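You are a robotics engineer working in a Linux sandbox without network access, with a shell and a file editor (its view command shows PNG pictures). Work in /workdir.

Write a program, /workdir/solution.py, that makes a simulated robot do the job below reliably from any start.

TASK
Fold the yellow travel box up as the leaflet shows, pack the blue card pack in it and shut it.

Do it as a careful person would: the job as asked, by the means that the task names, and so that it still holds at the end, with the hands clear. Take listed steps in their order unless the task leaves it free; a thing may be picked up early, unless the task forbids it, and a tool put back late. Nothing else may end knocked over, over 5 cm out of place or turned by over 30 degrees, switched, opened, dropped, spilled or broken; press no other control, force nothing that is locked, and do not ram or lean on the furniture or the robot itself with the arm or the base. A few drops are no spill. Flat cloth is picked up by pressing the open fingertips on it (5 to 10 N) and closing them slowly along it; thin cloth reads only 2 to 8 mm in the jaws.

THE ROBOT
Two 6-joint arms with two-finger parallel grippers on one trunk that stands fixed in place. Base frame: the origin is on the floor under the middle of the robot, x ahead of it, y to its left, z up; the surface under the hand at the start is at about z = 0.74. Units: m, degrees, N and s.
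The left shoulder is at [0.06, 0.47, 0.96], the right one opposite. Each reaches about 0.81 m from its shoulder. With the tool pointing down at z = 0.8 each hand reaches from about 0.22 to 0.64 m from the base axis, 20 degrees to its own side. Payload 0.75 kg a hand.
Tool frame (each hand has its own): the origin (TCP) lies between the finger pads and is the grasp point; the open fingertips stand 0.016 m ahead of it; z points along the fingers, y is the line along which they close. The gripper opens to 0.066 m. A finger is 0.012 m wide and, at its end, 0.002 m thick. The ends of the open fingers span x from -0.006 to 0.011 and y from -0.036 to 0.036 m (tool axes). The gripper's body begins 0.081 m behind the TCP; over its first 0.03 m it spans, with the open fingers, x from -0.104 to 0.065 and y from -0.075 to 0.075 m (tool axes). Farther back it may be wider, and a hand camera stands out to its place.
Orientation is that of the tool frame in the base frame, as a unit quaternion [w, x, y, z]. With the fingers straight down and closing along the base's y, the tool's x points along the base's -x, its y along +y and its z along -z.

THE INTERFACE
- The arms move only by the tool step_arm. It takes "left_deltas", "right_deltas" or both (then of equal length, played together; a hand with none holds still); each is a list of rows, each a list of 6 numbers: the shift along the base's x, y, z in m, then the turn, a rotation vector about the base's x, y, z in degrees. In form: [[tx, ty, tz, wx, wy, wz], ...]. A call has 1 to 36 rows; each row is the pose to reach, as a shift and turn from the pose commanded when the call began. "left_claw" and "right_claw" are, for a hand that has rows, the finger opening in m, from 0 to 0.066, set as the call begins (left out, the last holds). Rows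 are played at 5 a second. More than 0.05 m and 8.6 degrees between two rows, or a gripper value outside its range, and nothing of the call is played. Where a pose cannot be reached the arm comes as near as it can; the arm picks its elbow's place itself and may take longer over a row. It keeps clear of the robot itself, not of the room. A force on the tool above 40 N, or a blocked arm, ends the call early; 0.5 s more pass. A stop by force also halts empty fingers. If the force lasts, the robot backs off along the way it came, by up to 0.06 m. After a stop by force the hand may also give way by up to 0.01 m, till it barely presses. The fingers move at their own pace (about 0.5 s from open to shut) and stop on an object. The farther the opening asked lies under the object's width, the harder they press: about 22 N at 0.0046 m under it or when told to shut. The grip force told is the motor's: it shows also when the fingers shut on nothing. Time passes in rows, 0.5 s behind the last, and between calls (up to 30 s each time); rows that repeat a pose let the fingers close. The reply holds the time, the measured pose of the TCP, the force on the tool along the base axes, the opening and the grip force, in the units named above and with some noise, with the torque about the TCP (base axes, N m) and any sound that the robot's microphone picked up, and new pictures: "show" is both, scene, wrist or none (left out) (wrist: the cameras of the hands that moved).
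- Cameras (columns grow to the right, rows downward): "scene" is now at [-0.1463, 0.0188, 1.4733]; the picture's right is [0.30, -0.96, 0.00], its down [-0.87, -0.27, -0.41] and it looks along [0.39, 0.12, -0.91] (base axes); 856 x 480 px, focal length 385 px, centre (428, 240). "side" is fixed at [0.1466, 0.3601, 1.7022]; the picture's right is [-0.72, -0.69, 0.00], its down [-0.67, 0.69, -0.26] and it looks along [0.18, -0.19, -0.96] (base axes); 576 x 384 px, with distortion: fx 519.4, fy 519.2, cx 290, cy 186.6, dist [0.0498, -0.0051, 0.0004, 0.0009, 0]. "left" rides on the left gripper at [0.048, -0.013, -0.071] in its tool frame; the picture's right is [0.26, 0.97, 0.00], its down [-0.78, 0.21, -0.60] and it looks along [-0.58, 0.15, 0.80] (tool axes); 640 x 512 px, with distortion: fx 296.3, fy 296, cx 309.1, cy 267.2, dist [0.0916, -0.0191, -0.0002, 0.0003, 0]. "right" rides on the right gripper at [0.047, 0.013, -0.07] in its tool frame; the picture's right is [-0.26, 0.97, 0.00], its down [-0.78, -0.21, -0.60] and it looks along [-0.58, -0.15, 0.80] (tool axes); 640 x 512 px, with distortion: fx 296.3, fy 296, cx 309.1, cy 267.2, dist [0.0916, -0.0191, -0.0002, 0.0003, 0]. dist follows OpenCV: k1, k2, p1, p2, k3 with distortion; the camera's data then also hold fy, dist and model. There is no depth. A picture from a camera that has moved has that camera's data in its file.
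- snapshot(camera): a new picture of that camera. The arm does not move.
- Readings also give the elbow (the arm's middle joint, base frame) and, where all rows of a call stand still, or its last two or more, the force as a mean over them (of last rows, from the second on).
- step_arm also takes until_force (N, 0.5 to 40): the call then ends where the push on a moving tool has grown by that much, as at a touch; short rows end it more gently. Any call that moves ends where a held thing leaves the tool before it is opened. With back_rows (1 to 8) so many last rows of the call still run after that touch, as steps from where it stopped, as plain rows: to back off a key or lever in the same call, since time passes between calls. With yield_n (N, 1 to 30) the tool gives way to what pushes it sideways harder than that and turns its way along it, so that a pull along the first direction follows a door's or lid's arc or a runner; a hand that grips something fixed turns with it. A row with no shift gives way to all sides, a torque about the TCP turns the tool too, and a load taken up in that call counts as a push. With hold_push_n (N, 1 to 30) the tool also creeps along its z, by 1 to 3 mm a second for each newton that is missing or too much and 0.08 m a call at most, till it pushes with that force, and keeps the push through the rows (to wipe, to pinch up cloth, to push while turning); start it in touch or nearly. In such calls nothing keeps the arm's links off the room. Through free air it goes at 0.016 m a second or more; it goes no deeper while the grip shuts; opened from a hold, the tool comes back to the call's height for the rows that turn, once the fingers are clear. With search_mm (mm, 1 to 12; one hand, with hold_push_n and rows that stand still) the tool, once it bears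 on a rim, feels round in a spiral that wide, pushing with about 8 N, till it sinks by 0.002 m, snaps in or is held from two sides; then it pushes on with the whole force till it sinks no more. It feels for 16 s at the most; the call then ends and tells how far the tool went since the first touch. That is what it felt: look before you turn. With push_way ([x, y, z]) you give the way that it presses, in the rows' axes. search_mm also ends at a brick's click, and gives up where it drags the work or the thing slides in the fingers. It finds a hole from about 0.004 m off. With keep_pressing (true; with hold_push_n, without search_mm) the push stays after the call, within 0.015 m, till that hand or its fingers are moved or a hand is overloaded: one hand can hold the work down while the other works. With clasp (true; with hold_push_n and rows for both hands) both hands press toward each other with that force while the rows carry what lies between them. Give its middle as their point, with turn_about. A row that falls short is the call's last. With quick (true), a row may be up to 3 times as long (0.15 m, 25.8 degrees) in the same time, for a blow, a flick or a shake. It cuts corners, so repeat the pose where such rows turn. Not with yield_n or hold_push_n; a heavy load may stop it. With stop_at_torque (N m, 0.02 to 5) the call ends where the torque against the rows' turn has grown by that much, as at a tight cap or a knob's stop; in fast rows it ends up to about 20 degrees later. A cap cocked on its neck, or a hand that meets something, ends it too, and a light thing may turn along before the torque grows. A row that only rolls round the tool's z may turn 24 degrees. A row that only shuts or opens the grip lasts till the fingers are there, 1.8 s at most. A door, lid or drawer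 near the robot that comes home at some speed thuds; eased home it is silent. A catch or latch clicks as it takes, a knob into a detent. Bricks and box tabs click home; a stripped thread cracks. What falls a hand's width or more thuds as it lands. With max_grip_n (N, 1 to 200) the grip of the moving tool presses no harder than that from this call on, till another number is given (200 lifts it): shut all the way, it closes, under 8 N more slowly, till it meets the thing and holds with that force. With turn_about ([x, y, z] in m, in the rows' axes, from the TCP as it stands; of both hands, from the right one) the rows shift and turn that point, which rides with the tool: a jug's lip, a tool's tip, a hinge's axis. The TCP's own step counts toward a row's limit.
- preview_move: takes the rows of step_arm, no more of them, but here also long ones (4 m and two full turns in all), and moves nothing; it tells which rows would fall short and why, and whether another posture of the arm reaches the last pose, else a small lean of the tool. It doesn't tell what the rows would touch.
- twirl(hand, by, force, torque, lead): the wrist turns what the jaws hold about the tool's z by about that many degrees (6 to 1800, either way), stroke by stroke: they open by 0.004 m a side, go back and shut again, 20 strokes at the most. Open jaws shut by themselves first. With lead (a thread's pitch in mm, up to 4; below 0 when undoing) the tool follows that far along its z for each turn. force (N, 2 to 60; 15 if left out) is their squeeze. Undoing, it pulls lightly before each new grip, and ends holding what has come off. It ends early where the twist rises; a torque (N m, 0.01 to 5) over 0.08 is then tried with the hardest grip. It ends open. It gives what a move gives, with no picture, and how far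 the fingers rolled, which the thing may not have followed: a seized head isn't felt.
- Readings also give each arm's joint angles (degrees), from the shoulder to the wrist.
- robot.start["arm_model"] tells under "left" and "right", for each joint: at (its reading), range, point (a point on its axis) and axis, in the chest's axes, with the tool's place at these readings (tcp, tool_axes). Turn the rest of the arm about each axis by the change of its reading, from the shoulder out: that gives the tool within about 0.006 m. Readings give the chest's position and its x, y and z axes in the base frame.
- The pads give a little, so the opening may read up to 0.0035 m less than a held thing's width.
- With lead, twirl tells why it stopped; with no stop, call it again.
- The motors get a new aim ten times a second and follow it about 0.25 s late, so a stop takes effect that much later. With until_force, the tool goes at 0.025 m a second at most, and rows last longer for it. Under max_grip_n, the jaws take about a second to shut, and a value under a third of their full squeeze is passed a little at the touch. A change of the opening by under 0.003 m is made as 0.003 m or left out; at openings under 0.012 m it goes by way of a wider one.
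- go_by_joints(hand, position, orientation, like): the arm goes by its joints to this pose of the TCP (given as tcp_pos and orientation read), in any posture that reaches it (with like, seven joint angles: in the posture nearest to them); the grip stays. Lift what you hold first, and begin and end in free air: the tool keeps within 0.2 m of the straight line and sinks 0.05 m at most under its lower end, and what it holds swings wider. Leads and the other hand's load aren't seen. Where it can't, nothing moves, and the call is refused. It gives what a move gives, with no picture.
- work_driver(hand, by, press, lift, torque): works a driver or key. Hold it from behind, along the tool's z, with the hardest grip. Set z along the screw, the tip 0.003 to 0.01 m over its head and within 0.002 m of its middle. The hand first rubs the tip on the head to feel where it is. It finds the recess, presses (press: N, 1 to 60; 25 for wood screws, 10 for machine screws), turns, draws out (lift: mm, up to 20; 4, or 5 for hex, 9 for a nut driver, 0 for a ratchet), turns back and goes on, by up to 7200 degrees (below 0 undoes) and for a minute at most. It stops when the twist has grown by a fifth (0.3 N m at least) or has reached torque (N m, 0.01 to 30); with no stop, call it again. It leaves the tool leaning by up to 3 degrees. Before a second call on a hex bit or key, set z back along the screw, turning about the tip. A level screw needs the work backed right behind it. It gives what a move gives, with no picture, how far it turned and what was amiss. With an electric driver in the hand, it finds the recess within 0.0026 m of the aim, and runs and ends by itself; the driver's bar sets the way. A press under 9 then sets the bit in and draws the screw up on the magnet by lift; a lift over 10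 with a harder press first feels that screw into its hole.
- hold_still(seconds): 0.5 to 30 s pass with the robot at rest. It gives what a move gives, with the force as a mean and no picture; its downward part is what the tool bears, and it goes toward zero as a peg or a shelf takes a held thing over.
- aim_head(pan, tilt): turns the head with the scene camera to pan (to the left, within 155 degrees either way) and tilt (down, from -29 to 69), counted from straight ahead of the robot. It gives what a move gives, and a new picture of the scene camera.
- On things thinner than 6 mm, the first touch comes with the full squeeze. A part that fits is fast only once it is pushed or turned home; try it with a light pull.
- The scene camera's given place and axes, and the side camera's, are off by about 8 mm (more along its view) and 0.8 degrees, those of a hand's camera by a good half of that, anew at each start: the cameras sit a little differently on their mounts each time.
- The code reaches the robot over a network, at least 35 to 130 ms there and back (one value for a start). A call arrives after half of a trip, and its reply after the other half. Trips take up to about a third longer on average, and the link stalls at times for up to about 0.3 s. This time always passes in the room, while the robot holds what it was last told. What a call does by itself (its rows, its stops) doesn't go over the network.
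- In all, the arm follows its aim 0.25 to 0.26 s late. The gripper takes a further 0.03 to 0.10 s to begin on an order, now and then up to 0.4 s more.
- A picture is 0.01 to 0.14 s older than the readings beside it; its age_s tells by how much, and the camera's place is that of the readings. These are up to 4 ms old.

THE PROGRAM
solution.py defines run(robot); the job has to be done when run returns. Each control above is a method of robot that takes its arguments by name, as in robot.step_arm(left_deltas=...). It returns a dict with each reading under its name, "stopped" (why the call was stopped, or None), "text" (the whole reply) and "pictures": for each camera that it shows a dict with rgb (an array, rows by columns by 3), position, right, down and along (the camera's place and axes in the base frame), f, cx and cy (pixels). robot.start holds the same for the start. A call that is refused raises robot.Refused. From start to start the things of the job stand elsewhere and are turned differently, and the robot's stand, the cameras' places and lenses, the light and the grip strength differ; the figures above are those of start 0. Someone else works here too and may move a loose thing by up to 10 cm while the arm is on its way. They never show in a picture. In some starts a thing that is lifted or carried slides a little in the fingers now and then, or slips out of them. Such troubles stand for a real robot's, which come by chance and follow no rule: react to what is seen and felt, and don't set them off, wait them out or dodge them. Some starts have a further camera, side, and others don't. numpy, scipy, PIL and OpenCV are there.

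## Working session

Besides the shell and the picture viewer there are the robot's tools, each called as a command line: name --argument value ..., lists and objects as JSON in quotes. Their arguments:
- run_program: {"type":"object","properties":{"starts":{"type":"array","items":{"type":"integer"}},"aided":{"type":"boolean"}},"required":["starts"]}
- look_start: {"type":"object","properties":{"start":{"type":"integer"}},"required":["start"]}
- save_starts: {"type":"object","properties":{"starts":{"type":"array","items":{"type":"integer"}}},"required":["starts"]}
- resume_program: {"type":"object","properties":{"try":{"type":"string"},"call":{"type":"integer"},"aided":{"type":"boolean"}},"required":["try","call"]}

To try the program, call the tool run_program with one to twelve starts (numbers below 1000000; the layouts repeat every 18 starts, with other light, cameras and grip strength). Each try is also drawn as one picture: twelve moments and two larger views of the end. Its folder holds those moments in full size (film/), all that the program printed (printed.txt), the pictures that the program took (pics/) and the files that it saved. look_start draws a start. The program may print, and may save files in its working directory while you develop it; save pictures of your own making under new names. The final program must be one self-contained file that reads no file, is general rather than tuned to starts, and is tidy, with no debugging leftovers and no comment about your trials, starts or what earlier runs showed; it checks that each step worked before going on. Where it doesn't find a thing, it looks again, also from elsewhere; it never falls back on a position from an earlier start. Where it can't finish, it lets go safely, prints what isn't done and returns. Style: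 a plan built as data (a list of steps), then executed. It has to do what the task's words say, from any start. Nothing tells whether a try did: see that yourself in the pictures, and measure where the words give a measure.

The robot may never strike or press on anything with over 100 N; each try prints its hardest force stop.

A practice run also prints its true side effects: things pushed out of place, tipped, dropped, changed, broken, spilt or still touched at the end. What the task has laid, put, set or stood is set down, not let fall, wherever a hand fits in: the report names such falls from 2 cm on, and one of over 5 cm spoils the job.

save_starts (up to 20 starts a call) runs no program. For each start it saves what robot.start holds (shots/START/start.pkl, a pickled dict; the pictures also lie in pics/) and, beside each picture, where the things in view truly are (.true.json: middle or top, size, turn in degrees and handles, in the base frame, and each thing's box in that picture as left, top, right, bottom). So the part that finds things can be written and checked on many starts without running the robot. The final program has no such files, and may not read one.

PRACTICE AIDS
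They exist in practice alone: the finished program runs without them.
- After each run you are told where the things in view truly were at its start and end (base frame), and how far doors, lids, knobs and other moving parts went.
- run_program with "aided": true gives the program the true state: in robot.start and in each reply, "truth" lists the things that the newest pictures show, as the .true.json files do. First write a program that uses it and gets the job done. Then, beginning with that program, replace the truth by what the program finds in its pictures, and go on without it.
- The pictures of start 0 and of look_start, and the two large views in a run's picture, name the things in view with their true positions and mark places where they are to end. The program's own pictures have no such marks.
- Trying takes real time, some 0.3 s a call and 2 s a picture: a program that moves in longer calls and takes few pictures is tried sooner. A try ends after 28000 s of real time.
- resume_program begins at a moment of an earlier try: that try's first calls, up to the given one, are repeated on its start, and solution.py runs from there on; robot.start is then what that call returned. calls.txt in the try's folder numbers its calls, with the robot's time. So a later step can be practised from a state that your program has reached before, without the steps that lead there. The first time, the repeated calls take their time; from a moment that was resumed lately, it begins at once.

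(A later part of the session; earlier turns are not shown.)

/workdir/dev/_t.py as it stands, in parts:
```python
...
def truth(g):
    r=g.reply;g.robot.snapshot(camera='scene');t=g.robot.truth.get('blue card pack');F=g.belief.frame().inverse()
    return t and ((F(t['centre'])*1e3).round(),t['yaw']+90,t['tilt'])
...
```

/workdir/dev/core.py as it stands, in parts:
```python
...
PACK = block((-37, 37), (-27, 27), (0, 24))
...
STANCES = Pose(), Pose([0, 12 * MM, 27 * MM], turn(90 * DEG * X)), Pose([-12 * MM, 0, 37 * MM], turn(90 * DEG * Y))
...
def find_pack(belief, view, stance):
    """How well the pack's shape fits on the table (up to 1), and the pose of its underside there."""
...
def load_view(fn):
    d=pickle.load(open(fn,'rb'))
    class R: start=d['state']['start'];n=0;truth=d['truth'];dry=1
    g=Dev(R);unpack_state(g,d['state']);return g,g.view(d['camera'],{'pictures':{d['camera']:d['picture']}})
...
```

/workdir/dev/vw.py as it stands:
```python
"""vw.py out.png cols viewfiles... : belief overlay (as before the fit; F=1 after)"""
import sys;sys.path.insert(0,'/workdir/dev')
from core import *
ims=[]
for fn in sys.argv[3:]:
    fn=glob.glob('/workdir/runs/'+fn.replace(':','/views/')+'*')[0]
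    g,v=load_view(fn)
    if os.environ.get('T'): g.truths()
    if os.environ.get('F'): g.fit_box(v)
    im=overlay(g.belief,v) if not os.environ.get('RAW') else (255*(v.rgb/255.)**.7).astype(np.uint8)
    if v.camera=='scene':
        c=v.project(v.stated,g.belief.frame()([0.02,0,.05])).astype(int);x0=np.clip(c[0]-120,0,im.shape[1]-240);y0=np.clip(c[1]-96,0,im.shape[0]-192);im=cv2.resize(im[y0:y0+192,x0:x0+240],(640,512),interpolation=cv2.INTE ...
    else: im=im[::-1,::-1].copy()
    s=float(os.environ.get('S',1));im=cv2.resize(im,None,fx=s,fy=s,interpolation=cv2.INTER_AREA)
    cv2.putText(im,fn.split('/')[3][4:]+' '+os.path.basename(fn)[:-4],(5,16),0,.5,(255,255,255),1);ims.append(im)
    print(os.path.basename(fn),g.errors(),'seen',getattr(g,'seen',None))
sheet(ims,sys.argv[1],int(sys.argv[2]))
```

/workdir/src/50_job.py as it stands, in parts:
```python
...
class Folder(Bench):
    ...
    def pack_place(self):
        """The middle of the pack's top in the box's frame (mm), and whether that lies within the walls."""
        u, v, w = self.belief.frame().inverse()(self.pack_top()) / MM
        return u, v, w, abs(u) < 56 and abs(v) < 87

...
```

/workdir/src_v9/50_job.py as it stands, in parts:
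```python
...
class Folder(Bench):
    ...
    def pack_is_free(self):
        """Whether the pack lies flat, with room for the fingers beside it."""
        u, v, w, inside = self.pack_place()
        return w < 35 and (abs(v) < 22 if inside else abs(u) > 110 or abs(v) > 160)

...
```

resume_program --try "108_start217" --call 286 --aided true

```text
start 217: the program ran to its end; ended at 1451 s after 305 calls; force stops 0; side effects: none; picture: runs/123_start217/film.png
truly, at the start (base frame, m): yellow travel box middle [0.344, 0.162, 0.741], turned -84.0 degrees; blue card pack middle [0.366, -0.159, 0.752], turned -93.0 degrees; yellow travel box inside top [0.348, 0.162, 0.742], turned -84.0 degrees; yellow travel box left back ear middle [0.41, 0.282, 0.741], turned to 0.0 degrees (shut 90.0, open 0.0); yellow travel box left lid wing middle [0.493, 0.277, 0.741], turned to 0.0 degrees (shut 90.0, open 0.0); yellow travel box left wall top middle [0.329, 0.301, 0.741], turned to 0.0 degrees (shut 90.0, open 0.0); yellow travel box left outer wall middle [0.332, 0.275, 0.741], turned to -0.0 degrees (shut 90.0, open 0.0); yellow travel box left inner wall middle [0.326, 0.326, 0.741], turned to 0.0 degrees (shut 90.0, open 0.0); yellow travel box back wall middle [0.423, 0.17, 0.741], turned to -0.0 degrees (shut 90.0, open 0.0); yellow travel box lid middle [0.501, 0.178, 0.741], turned to -0.0 degrees (shut 90.0, open 0.0); yellow travel box right front ear middle [0.278, 0.041, 0.741], turned to -0.0 degrees (shut 90.0, open 0.0); yellow travel box left front ear middle [0.254, 0.265, 0.741], turned to -0.0 degrees (shut 90.0, open 0.0); yellow travel box right inner wall middle [0.361, -0.003, 0.741], turned to 0.0 degrees (shut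 90.0, open 0.0); yellow travel box right wall top middle [0.358, 0.022, 0.741], turned to 0.0 degrees (shut 90.0, open 0.0); yellow travel box right outer wall middle [0.355, 0.048, 0.741], turned to 0.0 degrees (shut 90.0, open 0.0); yellow travel box tuck flap middle [0.576, 0.185, 0.741], turned to -0.0 degrees (shut 90.0, open 0.0)
truly, at the end (base frame, m): yellow travel box middle [0.36, 0.021, 0.741], turned -91.0 degrees; blue card pack middle [0.381, 0.011, 0.775], turned -91.0 degrees; yellow travel box inside top [0.364, 0.021, 0.742], turned -91.0 degrees; yellow travel box lid middle [0.438, 0.019, 0.838], turned to -22.5 degrees (shut 90.0, open 0.0); yellow travel box tuck flap middle [0.468, 0.018, 0.908], turned to 0.1 degrees (shut 90.0, open 0.0); yellow travel box back wall middle [0.416, 0.019, 0.765], turned to 89.4 degrees (shut 90.0, open 0.0); yellow travel box right lid wing middle [0.437, -0.081, 0.841], turned to 0.1 degrees (shut 90.0, open 0.0); yellow travel box right wall top middle [0.358, -0.068, 0.788], turned to 87.6 degrees (shut 90.0, open 0.0); yellow travel box left lid wing middle [0.437, 0.118, 0.843], turned to 16.4 degrees (shut 90.0, open 0.0); yellow travel box right back ear middle [0.39, -0.069, 0.763], turned to 89.5 degrees (shut 90.0, open 0.0); yellow travel box right inner wall middle [0.359, -0.065, 0.765], turned to 91.5 degrees (shut 90.0, open 0.0); yellow travel box right outer wall middle [0.358, -0.07, 0.765], turned to 89.4 degrees (shut 90.0, open 0.0); yellow travel box left wall top middle [0.362, 0.109, 0.788], turned to 88.2 degrees (shut 90.0, open 0.0); yellow travel box front wall middle [0.304, 0.022, 0.764], turned to 89.5 degrees (shut 90.0, open 0.0); yellow travel box left back ear middle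 [0.394, 0.109, 0.763], turned to 89.5 degrees (shut 90.0, open 0.0); yellow travel box left inner wall middle [0.362, 0.107, 0.765], turned to 92.1 degrees (shut 90.0, open 0.0)
truly, parts that move: yellow travel box left back ear turns from 90 (shut) to 0 (open) degrees: 0 at the start, 0 to 89.5 on the way, 89.5 at the end; yellow travel box left lid wing turns from 90 (shut) to 0 (open) degrees: 0 at the start, 0 to 16.4 on the way, 16.4 at the end; yellow travel box left wall top turns from 90 (shut) to 0 (open) degrees: 0 at the start, 0 to 88.3 on the way, 88.2 at the end; yellow travel box left outer wall turns from 90 (shut) to 0 (open) degrees: -0 at the start, -0 to 89.5 on the way, 89.5 at the end; yellow travel box left inner wall turns from 90 (shut) to 0 (open) degrees: 0 at the start, 0 to 92.2 on the way, 92.1 at the end; yellow travel box back wall turns from 90 (shut) to 0 (open) degrees: -0 at the start, -0 to 89.4 on the way, 89.4 at the end; yellow travel box lid turns from 90 (shut) to 0 (open) degrees: -0 at the start, -22.6 to -0 on the way, -22.5 at the end; yellow travel box right front ear turns from 90 (shut) to 0 (open) degrees: -0 at the start, -0 to 89.5 on the way, 89.5 at the end
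left the tool; the commanded pose is now the measured one
   set down 66/-1.9
   c453 pack scene False [ 395. -274.] [0.386, -0.275, 0.752]
   recovered: pack [  36. -297.   -1.] true (array([  27., -298.,   11.]), 1.0, 180) box 357 19 -1 lid=-23 li=92 lw=16 ri=92
   set down 39/-1.3 27/-4.1 18/-4.1 9/-3.7 6/+2.0 6/+0.1 7/+0.6
  done x1 laid True (array([-7., -7., 13.]), -1.0, 180) box 357 19 -1 lid=-23 li=92 lw=16 ri=92
   set down 27/-0.3 18/-2.0 12/-1.5 7/-0.3 7/+0.1 7/+0.4
   recovered: pack [  33. -298.   -1.] true (array([  24., -298.,   11.]), -1.0, 180) box 357 19 -1 lid=-23 li=92 lw=16 ri=92
=== case ('stand', -12, -10, 0) c 485
   set down 62/-0.5 54/-2.0 51/+2.2 52/+0.2 54/+2.4
   stood (array([  -1., -297.,   36.]), -2.0, 90)
   set down 113/-0.2 101/-3.1 93/-2.8 84/-3.6 75/-3.1 67/-3.1 58/-3.6 53/+0.2 58/+4.8 59/+5.5
   recovered: pack [-13.  -9.   0.] true (array([-15., -13.,  38.]), -1.0, 90) box 358 20 -1 lid=-23 li=92 lw=16 ri=92
   c519 pack right False [339.  17.] [0.346, 0.011, 0.779]
Trying to put the pack in the box: the pack is not to be seen.
   recovered: pack [-22.  -7.  36.] true (array([-14., -13.,  38.]), -1.0, 90) box 358 20 -1 lid=-23 li=92 lw=16 ri=92
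Trying to make room round the pack: the pack is not to be seen.
   recovered: pack [-22.  -7.  36.] true (array([-14., -13.,  38.]), -1.0, 90) box 358 20 -1 lid=-23 li=92 lw=16 ri=92
Trying to make room round the pack: the pack is not to be seen.
   recovered: pack [-22.  -7.  36.] true (array([-14., -13.,  38.]), -1.0, 90) box 358 20 -1 lid=-23 li=92 lw=16 ri=92
Trying to make room round the pack: the pack is not to be seen.
   recovered: pack [-22.  -7.  36.] true (array([-14., -13.,  38.]), -1.0, 90) box 358 20 -1 lid=-23 li=92 lw=16 ri=92
   c565 pack right False [391.  24.] [0.381, 0.011, 0.775]
Trying to put the pack in the box: the right hand cannot reach [0.39 0.02 0.76].
   recovered: pack [35. -8. -1.] true (array([ 18., -13.,  34.]), -1.0, 41) box 360 21 -1 lid=-22 li=92 lw=16 ri=92
Trying to put the pack in the box: the right hand cannot reach [0.39 0.01 0.76].
   recovered: pack [36. -9. -1.] true (array([ 18., -13.,  34.]), -1.0, 41) box 360 21 -1 lid=-22 li=92 lw=16 ri=92
Trying to put the pack in the box: the right hand cannot reach [0.39 0.01 0.76].
   recovered: pack [35. -9. -1.] true (array([ 18., -13.,  34.]), -1.0, 41) box 360 21 -1 lid=-22 li=92 lw=16 ri=92
  done x5 laid False (array([ 18., -13.,  34.]), -1.0, 41) box 360 21 -1 lid=-22 li=92 lw=16 ri=92
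```

```bash
cd /workdir; cut -c1-150 runs/123_start217/printed.txt | head -42; cat > /tmp/t.py <<'EOF'
import sys;sys.path.insert(0,'/workdir/dev')
from core import *
for f in sorted(glob.glob(f'/workdir/runs/123_start217/views/5[1-9]*'))[:40]:
  g,v=load_view(f);t=g.robot.truth.get('blue card pack');out=[]
  for s in STANCES:
    q,p=find_pack(g.belief,v,s);out+=[round(q,2),(p(PACK).mean(0)*1e3).round()[:2] if p else None]
  print(os.path.basename(f),*out,t and (t['centre'],t['tilt']))
EOF
python3 /tmp/t.py
```

```text
=== case ('stand', 0, -150, 0) c 286
   set down 62/-0.2 54/-1.7 51/+2.0 51/-0.0 53/+1.8
   stood (array([  37., -318.,   36.]), -4.0, 90)
   set down 114/+1.5 103/-1.1 94/-1.7 85/-1.9 77/-1.9 68/-2.2 59/-2.2 50/-3.2 50/-0.0 50/-0.2
   c318 pack scene False [ 355. -125.] [0.36, -0.128, 0.777]
   recovered: pack [  -5. -154.   36.] true (array([  -0., -157.,   36.]), -1.0, 90) box 358 25 -1 lid=-23 li=92 lw=16 ri=92
   c328 pack right False [ 314. -123.] [0.309, -0.127, 0.752]
   c337 pack right False [ 353. -186.] [0.347, -0.193, 0.752]
   set down 42/-1.0 29/-4.5 21/-4.0 14/-2.3 7/+0.0 7/-0.2 7/+0.3
  done x2 laid True (array([-5., -6., 13.]), -1.0, 0) box 358 26 -1 lid=-23 li=92 lw=16 ri=92
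   set down 26/-0.9 18/-2.2 12/-2.1 6/-1.3 5/-0.5 5/-0.4
   recovered: pack [  36. -293.   -1.] true (array([  27., -294.,   11.]), -1.0, 0) box 357 21 -1 lid=-23 li=92 lw=16 ri=92
=== case ('stand', -15, -165, -70) c 369
   set down 64/+1.3 64/+7.8 65/+0.7 65/+1.4
   stood (array([  13., -294.,   36.]), -1.0, 90)
   set down 115/+0.7 105/-0.9 95/-2.0 86/-2.2 78/-1.8 70/-1.2 61/-1.5 54/-0.4 54/+0.2 54/+0.2
   c398 pack scene False [ 347. -144.] [0.342, -0.158, 0.777]
   recovered: pack [ -12. -169.   36.] true (array([ -18., -183.,   36.]), -71.0, 90) box 357 21 -1 lid=-23 li=92 lw=16 ri=92
   c408 pack right False [ 365. -202.] [0.358, -0.206, 0.752]
   set down 43/+0.6 31/-2.5 19/-6.3 12/-4.1 6/-1.1 6/-0.2 7/+1.5
  done x2 laid True (array([-6., -8., 13.]), -1.0, 180) box 357 21 -1 lid=-23 li=92 lw=16 ri=92
   set down 27/+0.2 19/-1.7 12/-1.8 7/+0.4 7/-0.3 7/+0.0
   recovered: pack [  34. -295.   -1.] true None 
=== case ('stand', -10, -200, -85, False) c 440
   c445 STOPPED stopped in row 5 (right hand): the held thing left the tool; the commanded pose is now the measured one
   set down 66/-1.9
   c453 pack scene False [ 395. -274.] [0.386, -0.275, 0.752]
   recovered: pack [  36. -297.   -1.] true (array([  27., -298.,   11.]), 1.0, 180) box 357 19 -1 lid=-23 li=92 lw=16 ri=92
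   set down 39/-1.3 27/-4.1 18/-4.1 9/-3.7 6/+2.0 6/+0.1 7/+0.6
  done x1 laid True (array([-7., -7., 13.]), -1.0, 180) box 357 19 -1 lid=-23 li=92 lw=16 ri=92
   set down 27/-0.3 18/-2.0 12/-1.5 7/-0.3 7/+0.1 7/+0.4
   recovered: pack [  33. -298.   -1.] true (array([  24., -298.,   11.]), -1.0, 180) box 357 19 -1 lid=-23 li=92 lw=16 ri=92
=== case ('stand', -12, -10, 0) c 485
   set down 62/-0.5 54/-2.0 51/+2.2 52/+0.2 54/+2.4
   stood (array([  -1., -297.,   36.]), -2.0, 90)
   set down 113/-0.2 101/-3.1 93/-2.8 84/-3.6 75/-3.1 67/-3.1 58/-3.6 53/+0.2 58/+4.8 59/+5.5
   recovered: pack [-13.  -9.   0.] true (array([-15., -13.,  38.]), -1.0, 90) box 358 20 -1 lid=-23 li=92 lw=16 ri=92
   c519 pack right False [339.  17.] [0.346, 0.011, 0.779]
Trying to put the pack in the box: the pack is not to be seen.
   recovered: pack [-22.  -7.  36.] true (array([-14., -13.,  38.]), -1.0, 90) box 358 20 -1 lid=-23 li=92 lw=16 ri=92
Trying to make room round the pack: the pack is not to be seen.
   recovered: pack [-22.  -7.  36.] true (array([-14., -13.,  38.]), -1.0, 90) box 358 20 -1 lid=-23 li=92 lw=16 ri=92
514_scene.pkl 0.45 [389.  16.] 0.5 [368.  22.] 0.67 [362.  16.] ([0.346, 0.011, 0.779], 90)
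515_scene.pkl 0.45 [390.  16.] 0.5 [368.  24.] 0.67 [362.  16.] ([0.346, 0.011, 0.779], 90)
516_scene.pkl 0.45 [390.  16.] 0.5 [368.  24.] 0.67 [364.  16.] ([0.346, 0.011, 0.779], 90)
517_scene.pkl 0.45 [391.  12.] 0.54 [369.  22.] 0.67 [363.  14.] ([0.346, 0.011, 0.779], 90)
518_scene.pkl 0.29 [390.  18.] 0.38 [367.   8.] 0.53 [363.  16.] ([0.346, 0.011, 0.779], 90)
519_right.pkl 0.83 [370.  13.] 0.74 [363.  11.] 0.9 [351.  17.] ([0.346, 0.011, 0.779], 90)
520_right.pkl 0.27 [385.   9.] 0.48 [366.   9.] 0.51 [351.  16.] ([0.346, 0.011, 0.779], 90)
522_scene.pkl 0.45 [389.  16.] 0.51 [367.  22.] 0.67 [361.  16.] ([0.346, 0.011, 0.779], 90)
523_scene.pkl 0.45 [391.  12.] 0.54 [368.  22.] 0.67 [362.  14.] ([0.346, 0.011, 0.779], 90)
524_scene.pkl 0.27 [390.  18.] 0.36 [367.   9.] 0.5 [364.  16.] ([0.346, 0.011, 0.779], 90)
525_scene.pkl 0.46 [389.  16.] 0.51 [368.  23.] 0.68 [362.  16.] ([0.346, 0.011, 0.779], 90)
526_scene.pkl 0.44 [390.  11.] 0.53 [368.  22.] 0.67 [362.  14.] ([0.346, 0.011, 0.779], 90)
527_scene.pkl 0.41 [389.  19.] 0.51 [367.   8.] 0.65 [361.  15.] ([0.346, 0.011, 0.779], 90)
528_right.pkl 0.37 [382.  12.] 0.55 [364.  12.] 0.6 [350.  18.] ([0.346, 0.011, 0.779], 90)
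530_scene.pkl 0.45 [390.  16.] 0.5 [368.  23.] 0.67 [361.  16.] ([0.346, 0.011, 0.779], 90)
531_scene.pkl 0.45 [389.  12.] 0.53 [368.  22.] 0.68 [361.  14.] ([0.346, 0.011, 0.779], 90)
532_scene.pkl 0.44 [389.  19.] 0.52 [367.   8.] 0.67 [362.  16.] ([0.346, 0.011, 0.779], 90)
533_scene.pkl 0.48 [389.  17.] 0.52 [368.  23.] 0.69 [362.  16.] ([0.346, 0.011, 0.779], 90)
534_scene.pkl 0.45 [389.  12.] 0.54 [368.  22.] 0.68 [361.  14.] ([0.346, 0.011, 0.779], 90)
535_scene.pkl 0.44 [389.  19.] 0.52 [367.   8.] 0.67 [362.  16.] ([0.346, 0.011, 0.779], 90)
536_right.pkl 0.26 [386.  11.] 0.45 [366.  11.] 0.42 [350.  17.] ([0.346, 0.011, 0.779], 90)
538_scene.pkl 0.48 [389.  17.] 0.52 [368.  20.] 0.69 [358.  15.] ([0.346, 0.011, 0.779], 90)
539_scene.pkl 0.45 [392.  12.] 0.55 [368.  22.] 0.67 [362.  14.] ([0.346, 0.011, 0.779], 90)
540_scene.pkl 0.44 [389.  19.] 0.54 [367.   7.] 0.67 [363.  16.] ([0.346, 0.011, 0.779], 90)
541_scene.pkl 0.47 [389.  16.] 0.52 [368.  18.] 0.69 [362.  15.] ([0.346, 0.011, 0.779], 90)
542_scene.pkl 0.4 [392.  13.] 0.49 [368.  22.] 0.64 [363.  14.] ([0.346, 0.011, 0.779], 90)
543_scene.pkl 0.29 [389.  18.] 0.38 [367.   8.] 0.53 [361.  15.] ([0.346, 0.011, 0.779], 90)
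544_right.pkl 0.27 [385.  12.] 0.46 [365.  12.] 0.43 [350.  18.] ([0.346, 0.011, 0.779], 90)
546_scene.pkl 0.46 [389.  17.] 0.51 [367.  22.] 0.68 [361.  15.] ([0.346, 0.011, 0.779], 90)
547_scene.pkl 0.45 [389.  12.] 0.54 [368.  22.] 0.68 [360.  14.] ([0.346, 0.011, 0.779], 90)
548_scene.pkl 0.45 [388.  19.] 0.54 [367.   9.] 0.68 [360.  15.] ([0.346, 0.011, 0.779], 90)
549_scene.pkl 0.48 [389.  17.] 0.53 [368.  22.] 0.69 [359.  15.] ([0.346, 0.011, 0.779], 90)
550_scene.pkl 0.44 [390.  12.] 0.53 [368.  22.] 0.67 [361.  14.] ([0.346, 0.011, 0.779], 90)
551_scene.pkl 0.44 [389.  19.] 0.54 [367.   8.] 0.67 [360.  16.] ([0.346, 0.011, 0.779], 90)
552_right.pkl 0.65 [373.  12.] 0.73 [360.   9.] 0.81 [351.  17.] ([0.346, 0.011, 0.779], 90)
555_left.pkl 0.6 [345. -30.] 0.96 [354.   1.] 0.91 [354.   9.] ([0.346, 0.011, 0.779], 90)
565_right.pkl 0.87 [391.  24.] 0.78 [388.  20.] 0.77 [382.  13.] ([0.381, 0.011, 0.775], 41)
567_right.pkl 0.87 [391.  25.] 0.78 [387.  21.] 0.77 [382.  14.] ([0.381, 0.011, 0.775], 41)
569_right.pkl 0.82 [390.  15.] 0.6 [384.  18.] 0.68 [376.  21.] ([0.381, 0.011, 0.775], 41)
570_right.pkl 0.81 [394.  23.] 0.57 [390.  16.] 0.72 [396.  14.] ([0.381, 0.011, 0.775], 41)
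```

```bash
cd /workdir; RAW=1 S=.6 python3 dev/vw.py /tmp/a.png 3 123_start217:519 123_start217:520 123_start217:536 123_start217:514 123_start217:569 123_start217:570 >/dev/null
```

```text
(no output)
```

View /tmp/a.png

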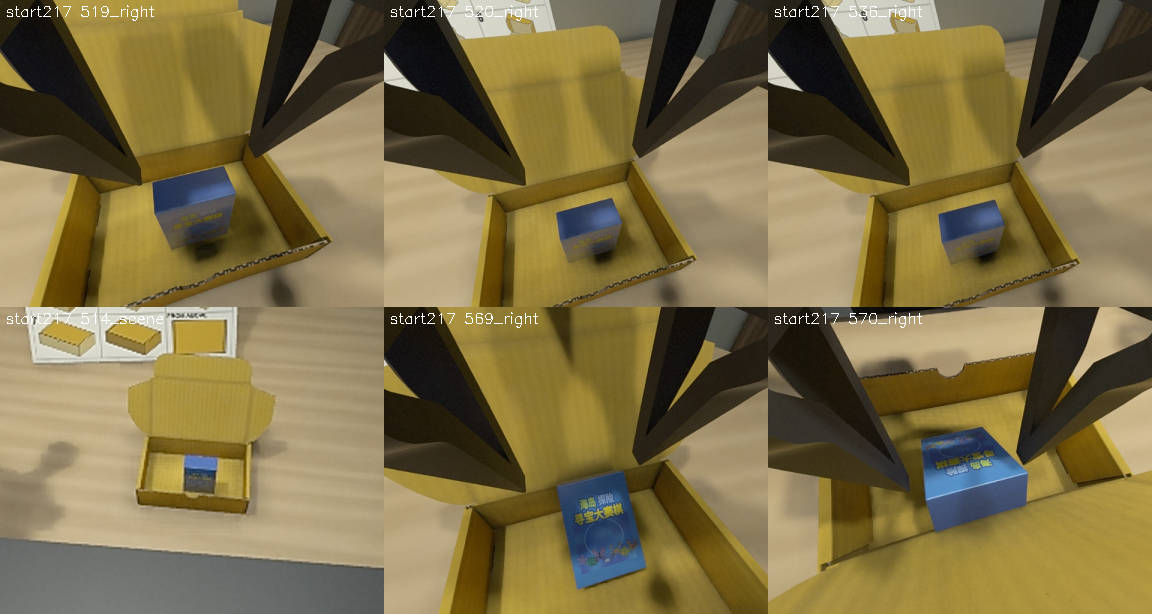

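```bash
cd /workdir; ls src; wc -l src/*.py; grep -n "def pack_is_free" -A25 src/*.py; grep -n "def pack_is_in" -A25 src/*.py
```

```text
10_geometry.py
20_box.py
30_vision.py
35_things.py
38_room.py
40_motion.py
45_bench.py
50_job.py
60_plan.py
   183 src/10_geometry.py
   120 src/20_box.py
   354 src/30_vision.py
    88 src/35_things.py
    58 src/38_room.py
   209 src/40_motion.py
   333 src/45_bench.py
   796 src/50_job.py
   118 src/60_plan.py
  2259 total
src/50_job.py:527:    def pack_is_free(self):
src/50_job.py-528-        """Whether the pack lies flat, with room for the fingers beside it."""
src/50_job.py-529-        _, v, w, inside = self.pack_place()
src/50_job.py-530-        return w < 35 and (abs(v) < 22 if inside else abs(v) > 188)
src/50_job.py-531-
src/50_job.py-532-    def free_pack(self):
src/50_job.py-533-        """Slides the pack away from a side wall, or tips it over if it stands. In the box, the other hand is a stop."""
src/50_job.py-534-        hand = "right" if self.pack_place()[1] < 0 else "left"
src/50_job.py-535-        self.park(other(hand))
src/50_job.py-536-        self.find_pack_below(hand, attitude(0, 8, 180))
src/50_job.py-537-        if self.pack_is_free():
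src/50_job.py-538-            return
src/50_job.py-539-        (u, v, w, inside), frame, ways = self.pack_place(), self.belief.frame(), []
src/50_job.py-540-        shift = frame.R @ [-u, SIDE[hand] * (min(12, abs(v) - 30) if inside else 220) - v, 0] * MM
src/50_job.py-541-        if w > 35:
src/50_job.py-542-            shift = np.copysign(35 * MM, self.pack.R[:, 2] @ shift) * self.pack.R[:, 2]
src/50_job.py-543-        for cost, R in pressing_attitudes(hand):
src/50_job.py-544-            start, end = (hand_at(self.pack_top() + share * shift, R) for share in (0, 1))
src/50_job.py-545-            if R[1, 2] * SIDE[hand] < -0.2:
src/50_job.py-546-                ways.append((cost, [raised(start, 0.03), start, end, raised(end, 0.09)], (start, end)))
src/50_job.py-547-        start, end = self.choose(hand, ways, 0, Room(self.box(), self.leaflet, ROBOT_PLATE), tips=True)
src/50_job.py-548-        if inside:
src/50_job.py-549-            self.hold(other(hand), Holds((0,), (-104, -110)).on(SIDE[hand]), self.sweep(hand, [start, end], 0))
src/50_job.py-550-        self.travel(hand, raised(start, 0.03), 0)
src/50_job.py-551-        self.slide_pack(hand, start, end)
src/50_job.py-552-        self.let_go()
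src/50_job.py:623:    def pack_is_in(self):
src/50_job.py-624-        """Whether the pack lies flat, clear of the flaps to come. One that fell in is first picked up and set down."""
src/50_job.py-625-        corners = self.belief.frame().inverse()(self.pack(PACK)) / MM
src/50_job.py-626-        self.packed = np.all(np.abs(corners - [5, 0, 0]) < [59, 77, 35]) and (self.laid or self.attempt > 3)
src/50_job.py-627-        return self.packed
src/50_job.py-628-
src/50_job.py-629-    def squeeze_wing(self, hand, holds):
src/50_job.py-630-        """Slides the open fingers over the lid's edge, so that one tips the wing in, and squeezes it toward the lid."""
src/50_job.py-631-        side, gap, ways = SIDE[hand], 21 - 2 * self.attempt, []
src/50_job.py-632-
src/50_job.py-633-        def stop(way, v, ahead, push=0):
src/50_job.py-634-            slant, flip = way
src/50_job.py-635-            lid = self.belief.poses()["lid"]
src/50_job.py-636-            grip = hand_at(np.array([175, v * side, ahead]) * MM, pointing(bearing(-side * (90 + slant)), flip * Z))
src/50_job.py-637-            return lid @ grip, lid.R @ (-side * push * Y)
src/50_job.py-638-
src/50_job.py-639-        path = [(118, 4), (100, 5, 0.5), (90, 11, 2), (80, 13, 3.5), (64, 13, 3), (44, gap / 2, 2)]
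src/50_job.py-640-        for way in product((15, 5, 25), (1, -1)):
src/50_job.py-641-            poses = [stop(way, *row)[0] for row in [(170, 4)] + path]
src/50_job.py-642-            ways.append((abs(way[0] - 15) * 0.1 * MM, poses, (way, poses)))
src/50_job.py-643-        way, poses = self.choose(hand, ways, 0.05, Room(self.surroundings(), self.box(but=moved_by("lid"))))
src/50_job.py-644-        self.hold(other(hand), holds, self.sweep(hand, poses, 0.05), self.box({hand + " wing": 150}))
src/50_job.py-645-        self.travel(hand, poses[0], 0.032, show="wrist")
src/50_job.py-646-        self.look(hand)
src/50_job.py-647-        self.move({hand: [stop(way, *path[0])]})
src/50_job.py-648-        for part in (path[:3], path[3:5]):
```

```bash
cd /workdir; cat src/50_job.py | sed -n 440,630p
```

```text
        self.move({hand: [self.aim(hand)]}, grip={hand: 0.04}, pause=3)
        self.belief.expect_all(rest)
        self.move({hand: [drawn_back(self.aim(hand), 0.075)]}, show="wrist")
        self.measure(hand, *list(rest.items())[-1])

    def astride(self, hand, u, v, w, lean, width, *push):
        """A stop with the fingers on either side of a side wall, given by the inner fingertip's place (mm)."""
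        side = SIDE[hand]
        R = turn(-12 * DEG * Y) @ attitude(0, lean, 90 * side)
        return self.on_box(hand_at(np.array([u, v * side, w]) * MM, R, -side, width * MM), (0, push[0] * side, push[1]))

    def roll_wall(self, hand, holds):
        """Rolls a side wall's inner panel over the ears with one finger, and squeezes it home against the other."""
        def stop(*row):
            return self.astride(hand, -32, *row)

        def rising():
            if self.belief.angle(hand + " top")[0] > 30:
                return ROLL_AGAIN
            first = np.clip(self.belief.angle(hand + " outer")[0] - 6, 16, 65)
            rows = [(90.6 + 97.4 * np.cos(a), 97.4 * np.sin(a) - 17, 30, 50, -1.2 * np.sin(a), 1.2 * np.cos(a))
                    for a in np.linspace(first, 80, 6) * DEG]
            return [(rows[0][0] + 14, *rows[0][1:4], 0, 0)] + rows + ROLL_OVER

        poses = [stop(*row)[0] for row in rising() + FOLD_DOWN]
        opening = rising()[0][3] * MM
        self.hold(other(hand), holds, self.sweep(hand, poses, opening))
        self.travel(hand, drawn_back(poses[0], 0.06), opening, show="wrist")
        self.look(hand)
        self.move({hand: [stop(*rising()[0])]})
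        self.move({hand: [stop(*row) for row in rising()]}, speed=0.04)
        for before, row in zip(ROLL_OVER[-1:] + FOLD_DOWN, FOLD_DOWN):
            self.move({hand: [stop(*row)]}, speed=0.03, spin=15, grip={hand: before[3] * MM}, pause=1)
        self.clicks = 0
        self.squeeze_home(hand, -32)

    def seat_wall(self, hand):
        """Takes a rolled wall between the fingers once more, at another place each time."""
        def stop(w):
            return self.astride(hand, u, 70, w, 0, 36, 0, 0)[0]

        u = (0, 24, -24, 0)[self.attempt]
        self.travel(hand, stop(75), 0.036, show="wrist")
        self.look(hand)
        self.move({hand: [stop(9)]}, speed=0.05)
        self.squeeze_home(hand, u)

    def squeeze_home(self, hand, u):
        """Squeezes a wall's panels together and pushes them down, harder and harder until the tabs have clicked."""
        self.grip(hand, 0, 7, max_grip_n=8)
        self.let_go()
        for squeeze in (200, 8):
            self.grip(hand, 0, 6, max_grip_n=squeeze)
        for push in (8, 12, 16, 20, 24):
            if not self.tabs_clicked():
                self.move({hand: [self.astride(hand, u, 85, 9, 0, 6, 0, -push)]}, speed=0.02, pause=2)
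        self.move({hand: [(self.tool(hand), -2 * Z)]}, speed=0.02)
        self.move({hand: [self.aim(hand)]}, grip={hand: 0.03}, pause=3, max_grip_n=200)
        self.move({hand: [drawn_back(self.aim(hand), 0.075)]}, show="wrist")
        if self.tabs_clicked():
            self.trust_wall(hand)
        else:
            self.measure_wall(hand)

    def measure_wall(self, hand):
        """A rolled wall either stands or has sprung back half open."""
        for outer, top, inner in ((90, 90, 90), (51, 58, 50)):
            self.belief.expect_all({hand + " top": top, hand + " inner": inner})
            with suppress(Failed):
                self.measure(hand, hand + " outer", outer)
                if self.belief.angle(hand + " outer")[0] > outer - 10:
                    return

    def tabs_clicked(self):
        return self.clicks >= 2

    def trust_wall(self, hand):
        """From now on a side wall stays square; once both do, so do the front and the back."""
        self.belief.lock(*[f"{hand} {name}" for name in ("outer", "top", "inner", "front ear", "back ear")])
        if other(hand) + " outer" in self.belief.locked:
            self.belief.lock("front", "back")

    def pack_place(self):
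        """The middle of the pack's top in the box's frame (mm), and whether that lies within the walls."""
        u, v, w = self.belief.frame().inverse()(self.pack_top()) / MM
        return u, v, w, abs(u) < 56 and abs(v) < 87

    def pack_is_free(self):
        """Whether the pack lies flat, with room for the fingers beside it."""
        _, v, w, inside = self.pack_place()
        return w < 35 and (abs(v) < 22 if inside else abs(v) > 188)

    def free_pack(self):
        """Slides the pack away from a side wall, or tips it over if it stands. In the box, the other hand is a stop."""
        hand = "right" if self.pack_place()[1] < 0 else "left"
        self.park(other(hand))
        self.find_pack_below(hand, attitude(0, 8, 180))
        if self.pack_is_free():
            return
        (u, v, w, inside), frame, ways = self.pack_place(), self.belief.frame(), []
        shift = frame.R @ [-u, SIDE[hand] * (min(12, abs(v) - 30) if inside else 220) - v, 0] * MM
        if w > 35:
            shift = np.copysign(35 * MM, self.pack.R[:, 2] @ shift) * self.pack.R[:, 2]
        for cost, R in pressing_attitudes(hand):
            start, end = (hand_at(self.pack_top() + share * shift, R) for share in (0, 1))
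            if R[1, 2] * SIDE[hand] < -0.2:
                ways.append((cost, [raised(start, 0.03), start, end, raised(end, 0.09)], (start, end)))
        start, end = self.choose(hand, ways, 0, Room(self.box(), self.leaflet, ROBOT_PLATE), tips=True)
        if inside:
            self.hold(other(hand), Holds((0,), (-104, -110)).on(SIDE[hand]), self.sweep(hand, [start, end], 0))
        self.travel(hand, raised(start, 0.03), 0)
        self.slide_pack(hand, start, end)
        self.let_go()
        self.look(hand, 8 * MM)

    def load_pack(self):
        """Lifts the pack over the side wall, sets it down on the box's floor and sees that it lies there."""
        hand = "right"
        self.let_go()
        self.park(other(hand))
        self.find_pack_below(hand, attitude(0, 8, 180))
        if self.pack_is_in() or not self.pack_is_free():
            return
        stages = CARRY_WITHIN if self.pack_place()[3] else CARRY_IN
        grip = self.plan_carry(hand, stages)
        self.travel(hand, raised(self.pack @ grip, 0.05), WIDE_OPEN, show="wrist")
        if not self.locate_pack(hand):
            raise Failed("the pack has been moved")
        self.move({hand: [self.pack @ grip]}, speed=0.06)
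        self.grip(hand, 0, 5)
        self.carry(hand, grip, stages)
        self.move({hand: [drawn_back(self.aim(hand), 0.08)]}, show="wrist")
        self.look(hand)
        self.locate_pack(hand)

    def plan_carry(self, hand, stages):
        """The hand's pose on the pack that is best all the way into the box."""
        places, ways = [self.belief.frame() @ place for stage in stages for place in stage], []
        places = [self.pack.toward(places[0], share) for share in (0, 0.33, 0.67)] + places + [lowered(places[-1])]
        for heading, lean in product((0, 180), (8, 13, 18, 21)):
            grip = hand_at(np.array([2, 0, 6]) * MM, attitude(heading, lean, 180))
            ways.append((lean * 0.2 * MM, [place @ grip for place in places], grip))
        return self.choose(hand, ways, WIDE_OPEN, Room(self.box(), self.leaflet, ROBOT_PLATE), 3 * MM, True)

    def carry(self, hand, grip, stages):
        """Carries the pack stage by stage, and sees after each how it sits in the fingers and where the box is.
        It sets the pack down at the end, or sooner, if either is amiss, at the last place that was safe."""
        safe = raised(self.pack, 0.015)
        try:
            self.carrying = self.has_pack(hand)
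            if not self.carrying:
                raise Failed("the fingers have missed the pack")
            self.move({hand: [safe @ grip]}, speed=0.05)
            for stage in stages:
                self.move({hand: [self.on_box(place @ grip) for place in stage]}, show="wrist")
                view, frame = self.picture(hand), self.belief.frame()
                if not self.fit_box(view) or frame.gap(self.belief.frame())[0] > 15 * MM:
                    raise Failed("the box is not where it was")
                safe = self.belief.frame() @ stage[-1]
                score, pack = find_held_pack(self.belief, view, self.tool(hand) @ grip.inverse())
                grip = pack.inverse() @ self.tool(hand)
                if score < 0.85 or grip(TIP_Z * Z)[2] > 16 * MM:
                    raise Failed("the pack has slid in the fingers")
        finally:
            self.carrying = False
            self.set_down(hand, safe, grip)

    def has_pack(self, hand):
        return 0.045 < self.arms[hand].width < 0.06

    def set_down(self, hand, place, grip):
        """Takes the pack to a place in the air, lowers it until it rests, however it hangs, and opens the fingers."""
        if self.has_pack(hand):
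            here, pose, height = self.aim(hand), place @ grip, place.p[2] - lowered(place).p[2]
            self.move({hand: [raised(here, max(0, pose.p[2] - here.p[2])), pose]})
            for depth in np.linspace(0, height, 2 + int(height / (9 * MM)))[1:]:
                self.move({hand: [(raised(pose, -depth), -3 * Z)]}, speed=0.04)
                if self.tool(hand).p[2] > self.aim(hand).p[2] + 2 * MM:
                    break
            self.move({hand: [self.tool(hand)]})
        self.pack, self.laid = lowered(self.tool(hand) @ grip.inverse()), self.has_pack(hand)
        self.grip(hand, WIDE_OPEN)

    def pack_is_in(self):
        """Whether the pack lies flat, clear of the flaps to come. One that fell in is first picked up and set down."""
        corners = self.belief.frame().inverse()(self.pack(PACK)) / MM
        self.packed = np.all(np.abs(corners - [5, 0, 0]) < [59, 77, 35]) and (self.laid or self.attempt > 3)
        return self.packed

    def squeeze_wing(self, hand, holds):
        """Slides the open fingers over the lid's edge, so that one tips the wing in, and squeezes it toward the lid."""
```

```bash
cd /workdir; cat src/60_plan.py; cat dev/t_slips.py
```

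```text
# ---------------------------------------------------------------- the plan

@dataclass
class Step:
    """An action with its arguments, done with the box near a spot. It is repeated until its goal is met: either ranges
    for some creases' angles, or a test. Before a repeat, the steps that it `needs` are seen to again. An `optional`
    step may fall short."""
    name: str
    action: str
    arguments: tuple = ()
    goal: object = None
    spot: object = None
    tries: int = 4
    optional: bool = False
    needs: tuple = ()

    def met(self, folder):
        return self.goal(folder) if callable(self.goal) else self.goal is not None and folder.meets(self.goal)


def move_box(name, spot):
    return Step(name, "drag_box", (spot,), lambda folder: folder.lies_at(spot))


def side_wall(hand, lid):
    flap = side_flap(hand)
    uprights = (
        Step("set the front wall upright", "sweep_round", ("left", FRONT_NUDGE), {"front": (86, 100)}, WALL_SPOT,
             tries=2, optional=True),
        Step("lean the lid back", "twist", (other(hand), lid_back(lid)),
             {"lid": (-45, 6 - 0.55 * lid), "back": (86, 96)}, WALL_SPOT, tries=3, optional=True))
    roll = Step(f"fold the {hand} inner wall over the ears", "roll_wall", (hand, flap.holds),
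                {hand + " outer": (82, 98), hand + " top": (70, 110)}, needs=uprights)
    return [
        *uprights,
        Step(f"raise the {hand} outer wall", "scoop", (hand, flap, 70), {hand + " outer": (22, 100)}, WALL_SPOT,
             tries=6),
        roll,
        Step(f"click the {hand} wall's tabs home", "seat_wall", (hand,), Folder.tabs_clicked, optional=True,
             needs=(roll,)),
    ]


FREE_PACK = Step("make room round the pack", "free_pack", (), Folder.pack_is_free, optional=True)
PLAN = [
    Step("find the blank, the pack and the leaflet", "survey"),
    Step("slide the pack out of the way", "clear_pack", (), Folder.pack_is_clear),
    move_box("square the blank up", NEAR_SPOT),
    Step("match the hands to their cameras", "calibrate"),
    Step("tip a wing up as a handle", "scoop", ("left", WING, 42), {"left wing": (16, 90)}, NEAR_SPOT, tries=6),
    Step("raise the back wall", "raise_flap", ("left", BACK, (97, 85, 72), 20), {"back": (28, 100)}, NEAR_SPOT),
    move_box("slide the box out", BACK_SPOT),
    Step("raise the back wall clear of the leaflet", "sweep_round", ("left", BACK_HALF),
         lambda folder: folder.limit(BACK_SPOT) > 0.39 or folder.meets({"back": (60, 100)}), BACK_SPOT),
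    move_box("slide the box farther out", FRONT_SPOT),
    Step("crease the front wall", "tip_and_raise", ("left", FRONT, 153, 20), {"front": (82, 100)}, FRONT_SPOT, tries=6),
    Step("crease the back wall", "sweep_round", ("left", BACK_OVER), {"back": (80, 100)}, BACK_SPOT),
    *[Step(f"fold the {hand} {wall} ear in", "sweep_round", (hand, ear(hand, wall)), {f"{hand} {wall} ear": (74, 110)},
           WALL_SPOT)
      for hand in HANDS for wall in ("front", "back")],
    *side_wall("right", 24),
    *side_wall("left", 45),
    move_box("draw the box nearer", CLOSE_SPOT),
    Step("put the pack in the box", "load_pack", (), Folder.pack_is_in, CLOSE_SPOT, tries=7, needs=(FREE_PACK,)),
    Step("crease the tuck flap", "twist", ("right", TUCK), {"tuck": (35, 75)}, CLOSE_SPOT),
    *[Step(f"bend the {hand} wing in", "twist", (hand, wing(hand)), {hand + " wing": (30, 110)}, CLOSE_SPOT)
      for hand in ("right", "left")],
    *[Step(f"crease the {hand} wing", "squeeze_wing", (hand, FLOOR_FRONT), {hand + " wing": (78, 110)}, CLOSE_SPOT)
      for hand in HANDS],
    Step("lower the lid with the wings inside", "twist", ("right", LID_DOWN), {"lid": (20, 100)}, CLOSE_SPOT),
    Step("tuck the flap in and shut the lid", "tuck_in", ("right",), {"lid": (70, 100)}, CLOSE_SPOT),
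    Step("press the lid home", "press_lid", ("right",), tries=3),
]


def achieve(folder, step):
    """Does one step. After a mishap it backs off, finds the things again and tries once more."""
    mishap = False
    for attempt in range(step.tries):
        try:
            if mishap:
                folder.recover(step.goal if isinstance(step.goal, dict) else ())
            mishap = False
            if step.met(folder):
                return
            for earlier in step.needs if attempt else ():
                achieve(folder, earlier)
            folder.attempt = attempt
            if step.spot is not None and not folder.lies_at(step.spot, 1.7):
                with suppress(NoRoom):
                    folder.drag_box(step.spot)
            getattr(folder, step.action)(*step.arguments)
            if step.goal is None or step.met(folder):
                return
        except (Failed, ValueError, folder.robot.Refused) as trouble:
            print(f"Trying to {step.name}: {trouble}.")
            mishap = True
    if not step.optional:
        raise Failed(f"the robot could not {step.name}")
    print(f"Going on, though the robot could not quite {step.name}.")
    if mishap:
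        folder.recover(())


def run(robot):
    folder, left = Folder(robot), list(PLAN)
    try:
        while left:
            achieve(folder, left[0])
            del left[0]
    except Exception as trouble:
        print(f"Stopped, as {trouble}. Not done: {'; '.join(step.name for step in left)}.")
    try:
        folder.withdraw()
    except (Failed, robot.Refused) as trouble:
        print(f"The hands could not be parked: {trouble}.")
def truth(g):
    r=g.reply;g.robot.snapshot(camera='scene');t=g.robot.truth.get('blue card pack');F=g.belief.frame().inverse()
    return t and ((F(t['centre'])*1e3).round(),t['yaw']+90,t['tilt'])
def pick(g,off=2,heading=180,lean=8):
    hand='right';g.packed=False;g.laid=False;g.attempt=0
    achieve(g,FREE_PACK);g.let_go();g.park('left')
    g.find_pack_below(hand,attitude(0,8,180));grip=g.plan_carry(hand,CARRY_WITHIN if g.pack_place()[3] else CARRY_IN);grip=Pose(grip.p+[(off-2)*MM,0,0],grip.R)
    g.travel(hand,raised(g.pack@grip,.05),WIDE_OPEN,show='wrist');g.locate_pack(hand);g.move({hand:[g.pack@grip]},speed=.06);return grip
def unload(g,v=-.29):
    hand='right';grip=pick(g);g.grip(hand,0,5)
    g.move({hand:[raised(g.aim(hand),.015)]+[g.on_box(p@grip) for p in (Pose([0,0,.062]),Pose([0,-.14,.062]),Pose([0.03,v,.02]))]})
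    g.set_down(hand,g.belief.frame()@Pose([0.03,v,0.02]),grip);g.move({hand:[drawn_back(g.aim(hand),.08)]},show='wrist');g.recover(())
def stand(g,u,v,yaw,upright=True):
    hand='right';g.packed=g.laid=False;g.attempt=0;g.let_go();g.park('left');g.find_pack_below(hand,attitude(0,8,180))
    P=g.pack
    if upright:
        grip=hand_at(np.array([-8,0,5])*MM,attitude(180,42,180))
        g.travel(hand,drawn_back(P@grip,.05),WIDE_OPEN);g.move({hand:[P@grip]},speed=.05);g.grip(hand,0,5)
        Q=Pose([P.p[0]-.03,P.p[1],TABLE_Z+.015],P.R);up=Q@STANCES[2]
        g.move({hand:[raised(P,.04)@grip,raised(P,.04).toward(up,.5)@grip,up@grip]});g.set_down(hand,Q,STANCES[2]@grip);g.move({hand:[drawn_back(g.aim(hand),.05)]})
        P=lowered(Q);g.pack=P@STANCES[2];print('   stood',truth(g))
    grip=hand_at(np.array([0,0,52 if upright else 6])*MM,attitude(180 if abs(yaw)<45 else 0,10,180))
    g.travel(hand,drawn_back(P@grip,.05),WIDE_OPEN);g.move({hand:[P@grip]},speed=.05);g.grip(hand,0,5)
    place=g.belief.frame()@Pose([u*MM,v*MM,.06],turn(yaw*DEG*Z))
    g.move({hand:[raised(P,.06)@grip,Pose(raised(P,.06).p,place.R)@grip,place@grip]});g.set_down(hand,place,grip);g.laid=False;g.move({hand:[drawn_back(g.aim(hand),.05)]});g.recover(())
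def run(robot):
    g=begin(robot,CK)
    for k,case in enumerate(CASES):
        print('=== case',case,'c',g.robot.n)
        if case and case[0]=='stand': stand(g,*case[1:])
        elif case: SLIPS[:]=[case]
        try: achieve(g,PLAN[26])
        except Failed as e: print('GAVE UP',e);return
        print('  done x%d'%(g.attempt+1),'laid',g.laid,truth(g),g.errors())
        if k<len(CASES)-1: unload(g)
```

```bash
cd /workdir; python3 - <<'E'
import sys
sys.path.insert(0,'/workdir/dev');from sub import *
sub('src/50_job.py','''        _, v, w, inside = self.pack_place()
        return w < 35 and (abs(v) < 22 if inside else abs(v) > 188)''','''        u, v, w, inside = self.pack_place()
        return w < 35 and (abs(u) < 15 and abs(v) < 22 if inside else abs(v) > 188)''')
E
{ echo "CK='108_start217/ck_26.pkl';CASES=[('stand',-12,-10,0)]"; cat dev/t_slips.py; } > dev/_t.py; python3 dev/build.py dev/_t.py; grep -n "def slide_pack" -A25 src/*.py
```

```text
src/50_job.py:191:    def slide_pack(self, hand, start, end):
src/50_job.py-192-        """Slides the pack under the closed fingers, from one pose of the hand to another."""
src/50_job.py-193-        self.move({hand: [raised(start, 0.03)]}, grip={hand: 0})
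src/50_job.py-194-        rise, pull = self.touch_down({hand: start}, 6)[hand], 2 * unit(end.p - start.p) - 6 * Z
src/50_job.py-195-        if rise < -12 * MM:
src/50_job.py-196-            raise Failed("the fingers have missed the pack")
src/50_job.py-197-        self.move({hand: [(raised(start, rise), pull), (raised(end, rise), pull), (raised(end, rise), -4 * Z)]},
src/50_job.py-198-                  speed=0.06)
src/50_job.py-199-        self.move({hand: [raised(end, 0.01), raised(end, 0.07)]})
src/50_job.py-200-        self.move({hand: [raised(end, 0.09)]}, grip={hand: WIDE_OPEN}, pause=2, show="wrist")
src/50_job.py-201-        self.locate_pack(hand)
src/50_job.py-202-
src/50_job.py-203-    def pack_is_clear(self):
src/50_job.py-204-        return np.linalg.norm(self.pack.p[:2] - PACK_SPOT) < 0.04
src/50_job.py-205-
src/50_job.py-206-    def limit(self, spot):
src/50_job.py-207-        """How far out the leaflet lets the box's middle lie."""
src/50_job.py-208-        cloud = np.vstack([pose(PANEL_CLOUDS[name]) for name, pose in fold(Pose(), self.belief.angles()).items()])
src/50_job.py-209-        foot = self.leaflet[np.abs(self.leaflet[:, 1] - spot.y) < 0.15, 0].min(initial=1)
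src/50_job.py-210-        return foot - max(spot.room, (cloud @ [1, 0, -0.15]).max() + spot.gap)
src/50_job.py-211-
src/50_job.py-212-    def frame_at(self, spot):
src/50_job.py-213-        return Pose([min(spot.x, self.limit(spot)), spot.y, self.belief.frame().p[2]])
src/50_job.py-214-
src/50_job.py-215-    def lies_at(self, spot, slack=1.0):
src/50_job.py-216-        shift, turned = self.belief.frame().gap(self.frame_at(spot))
```

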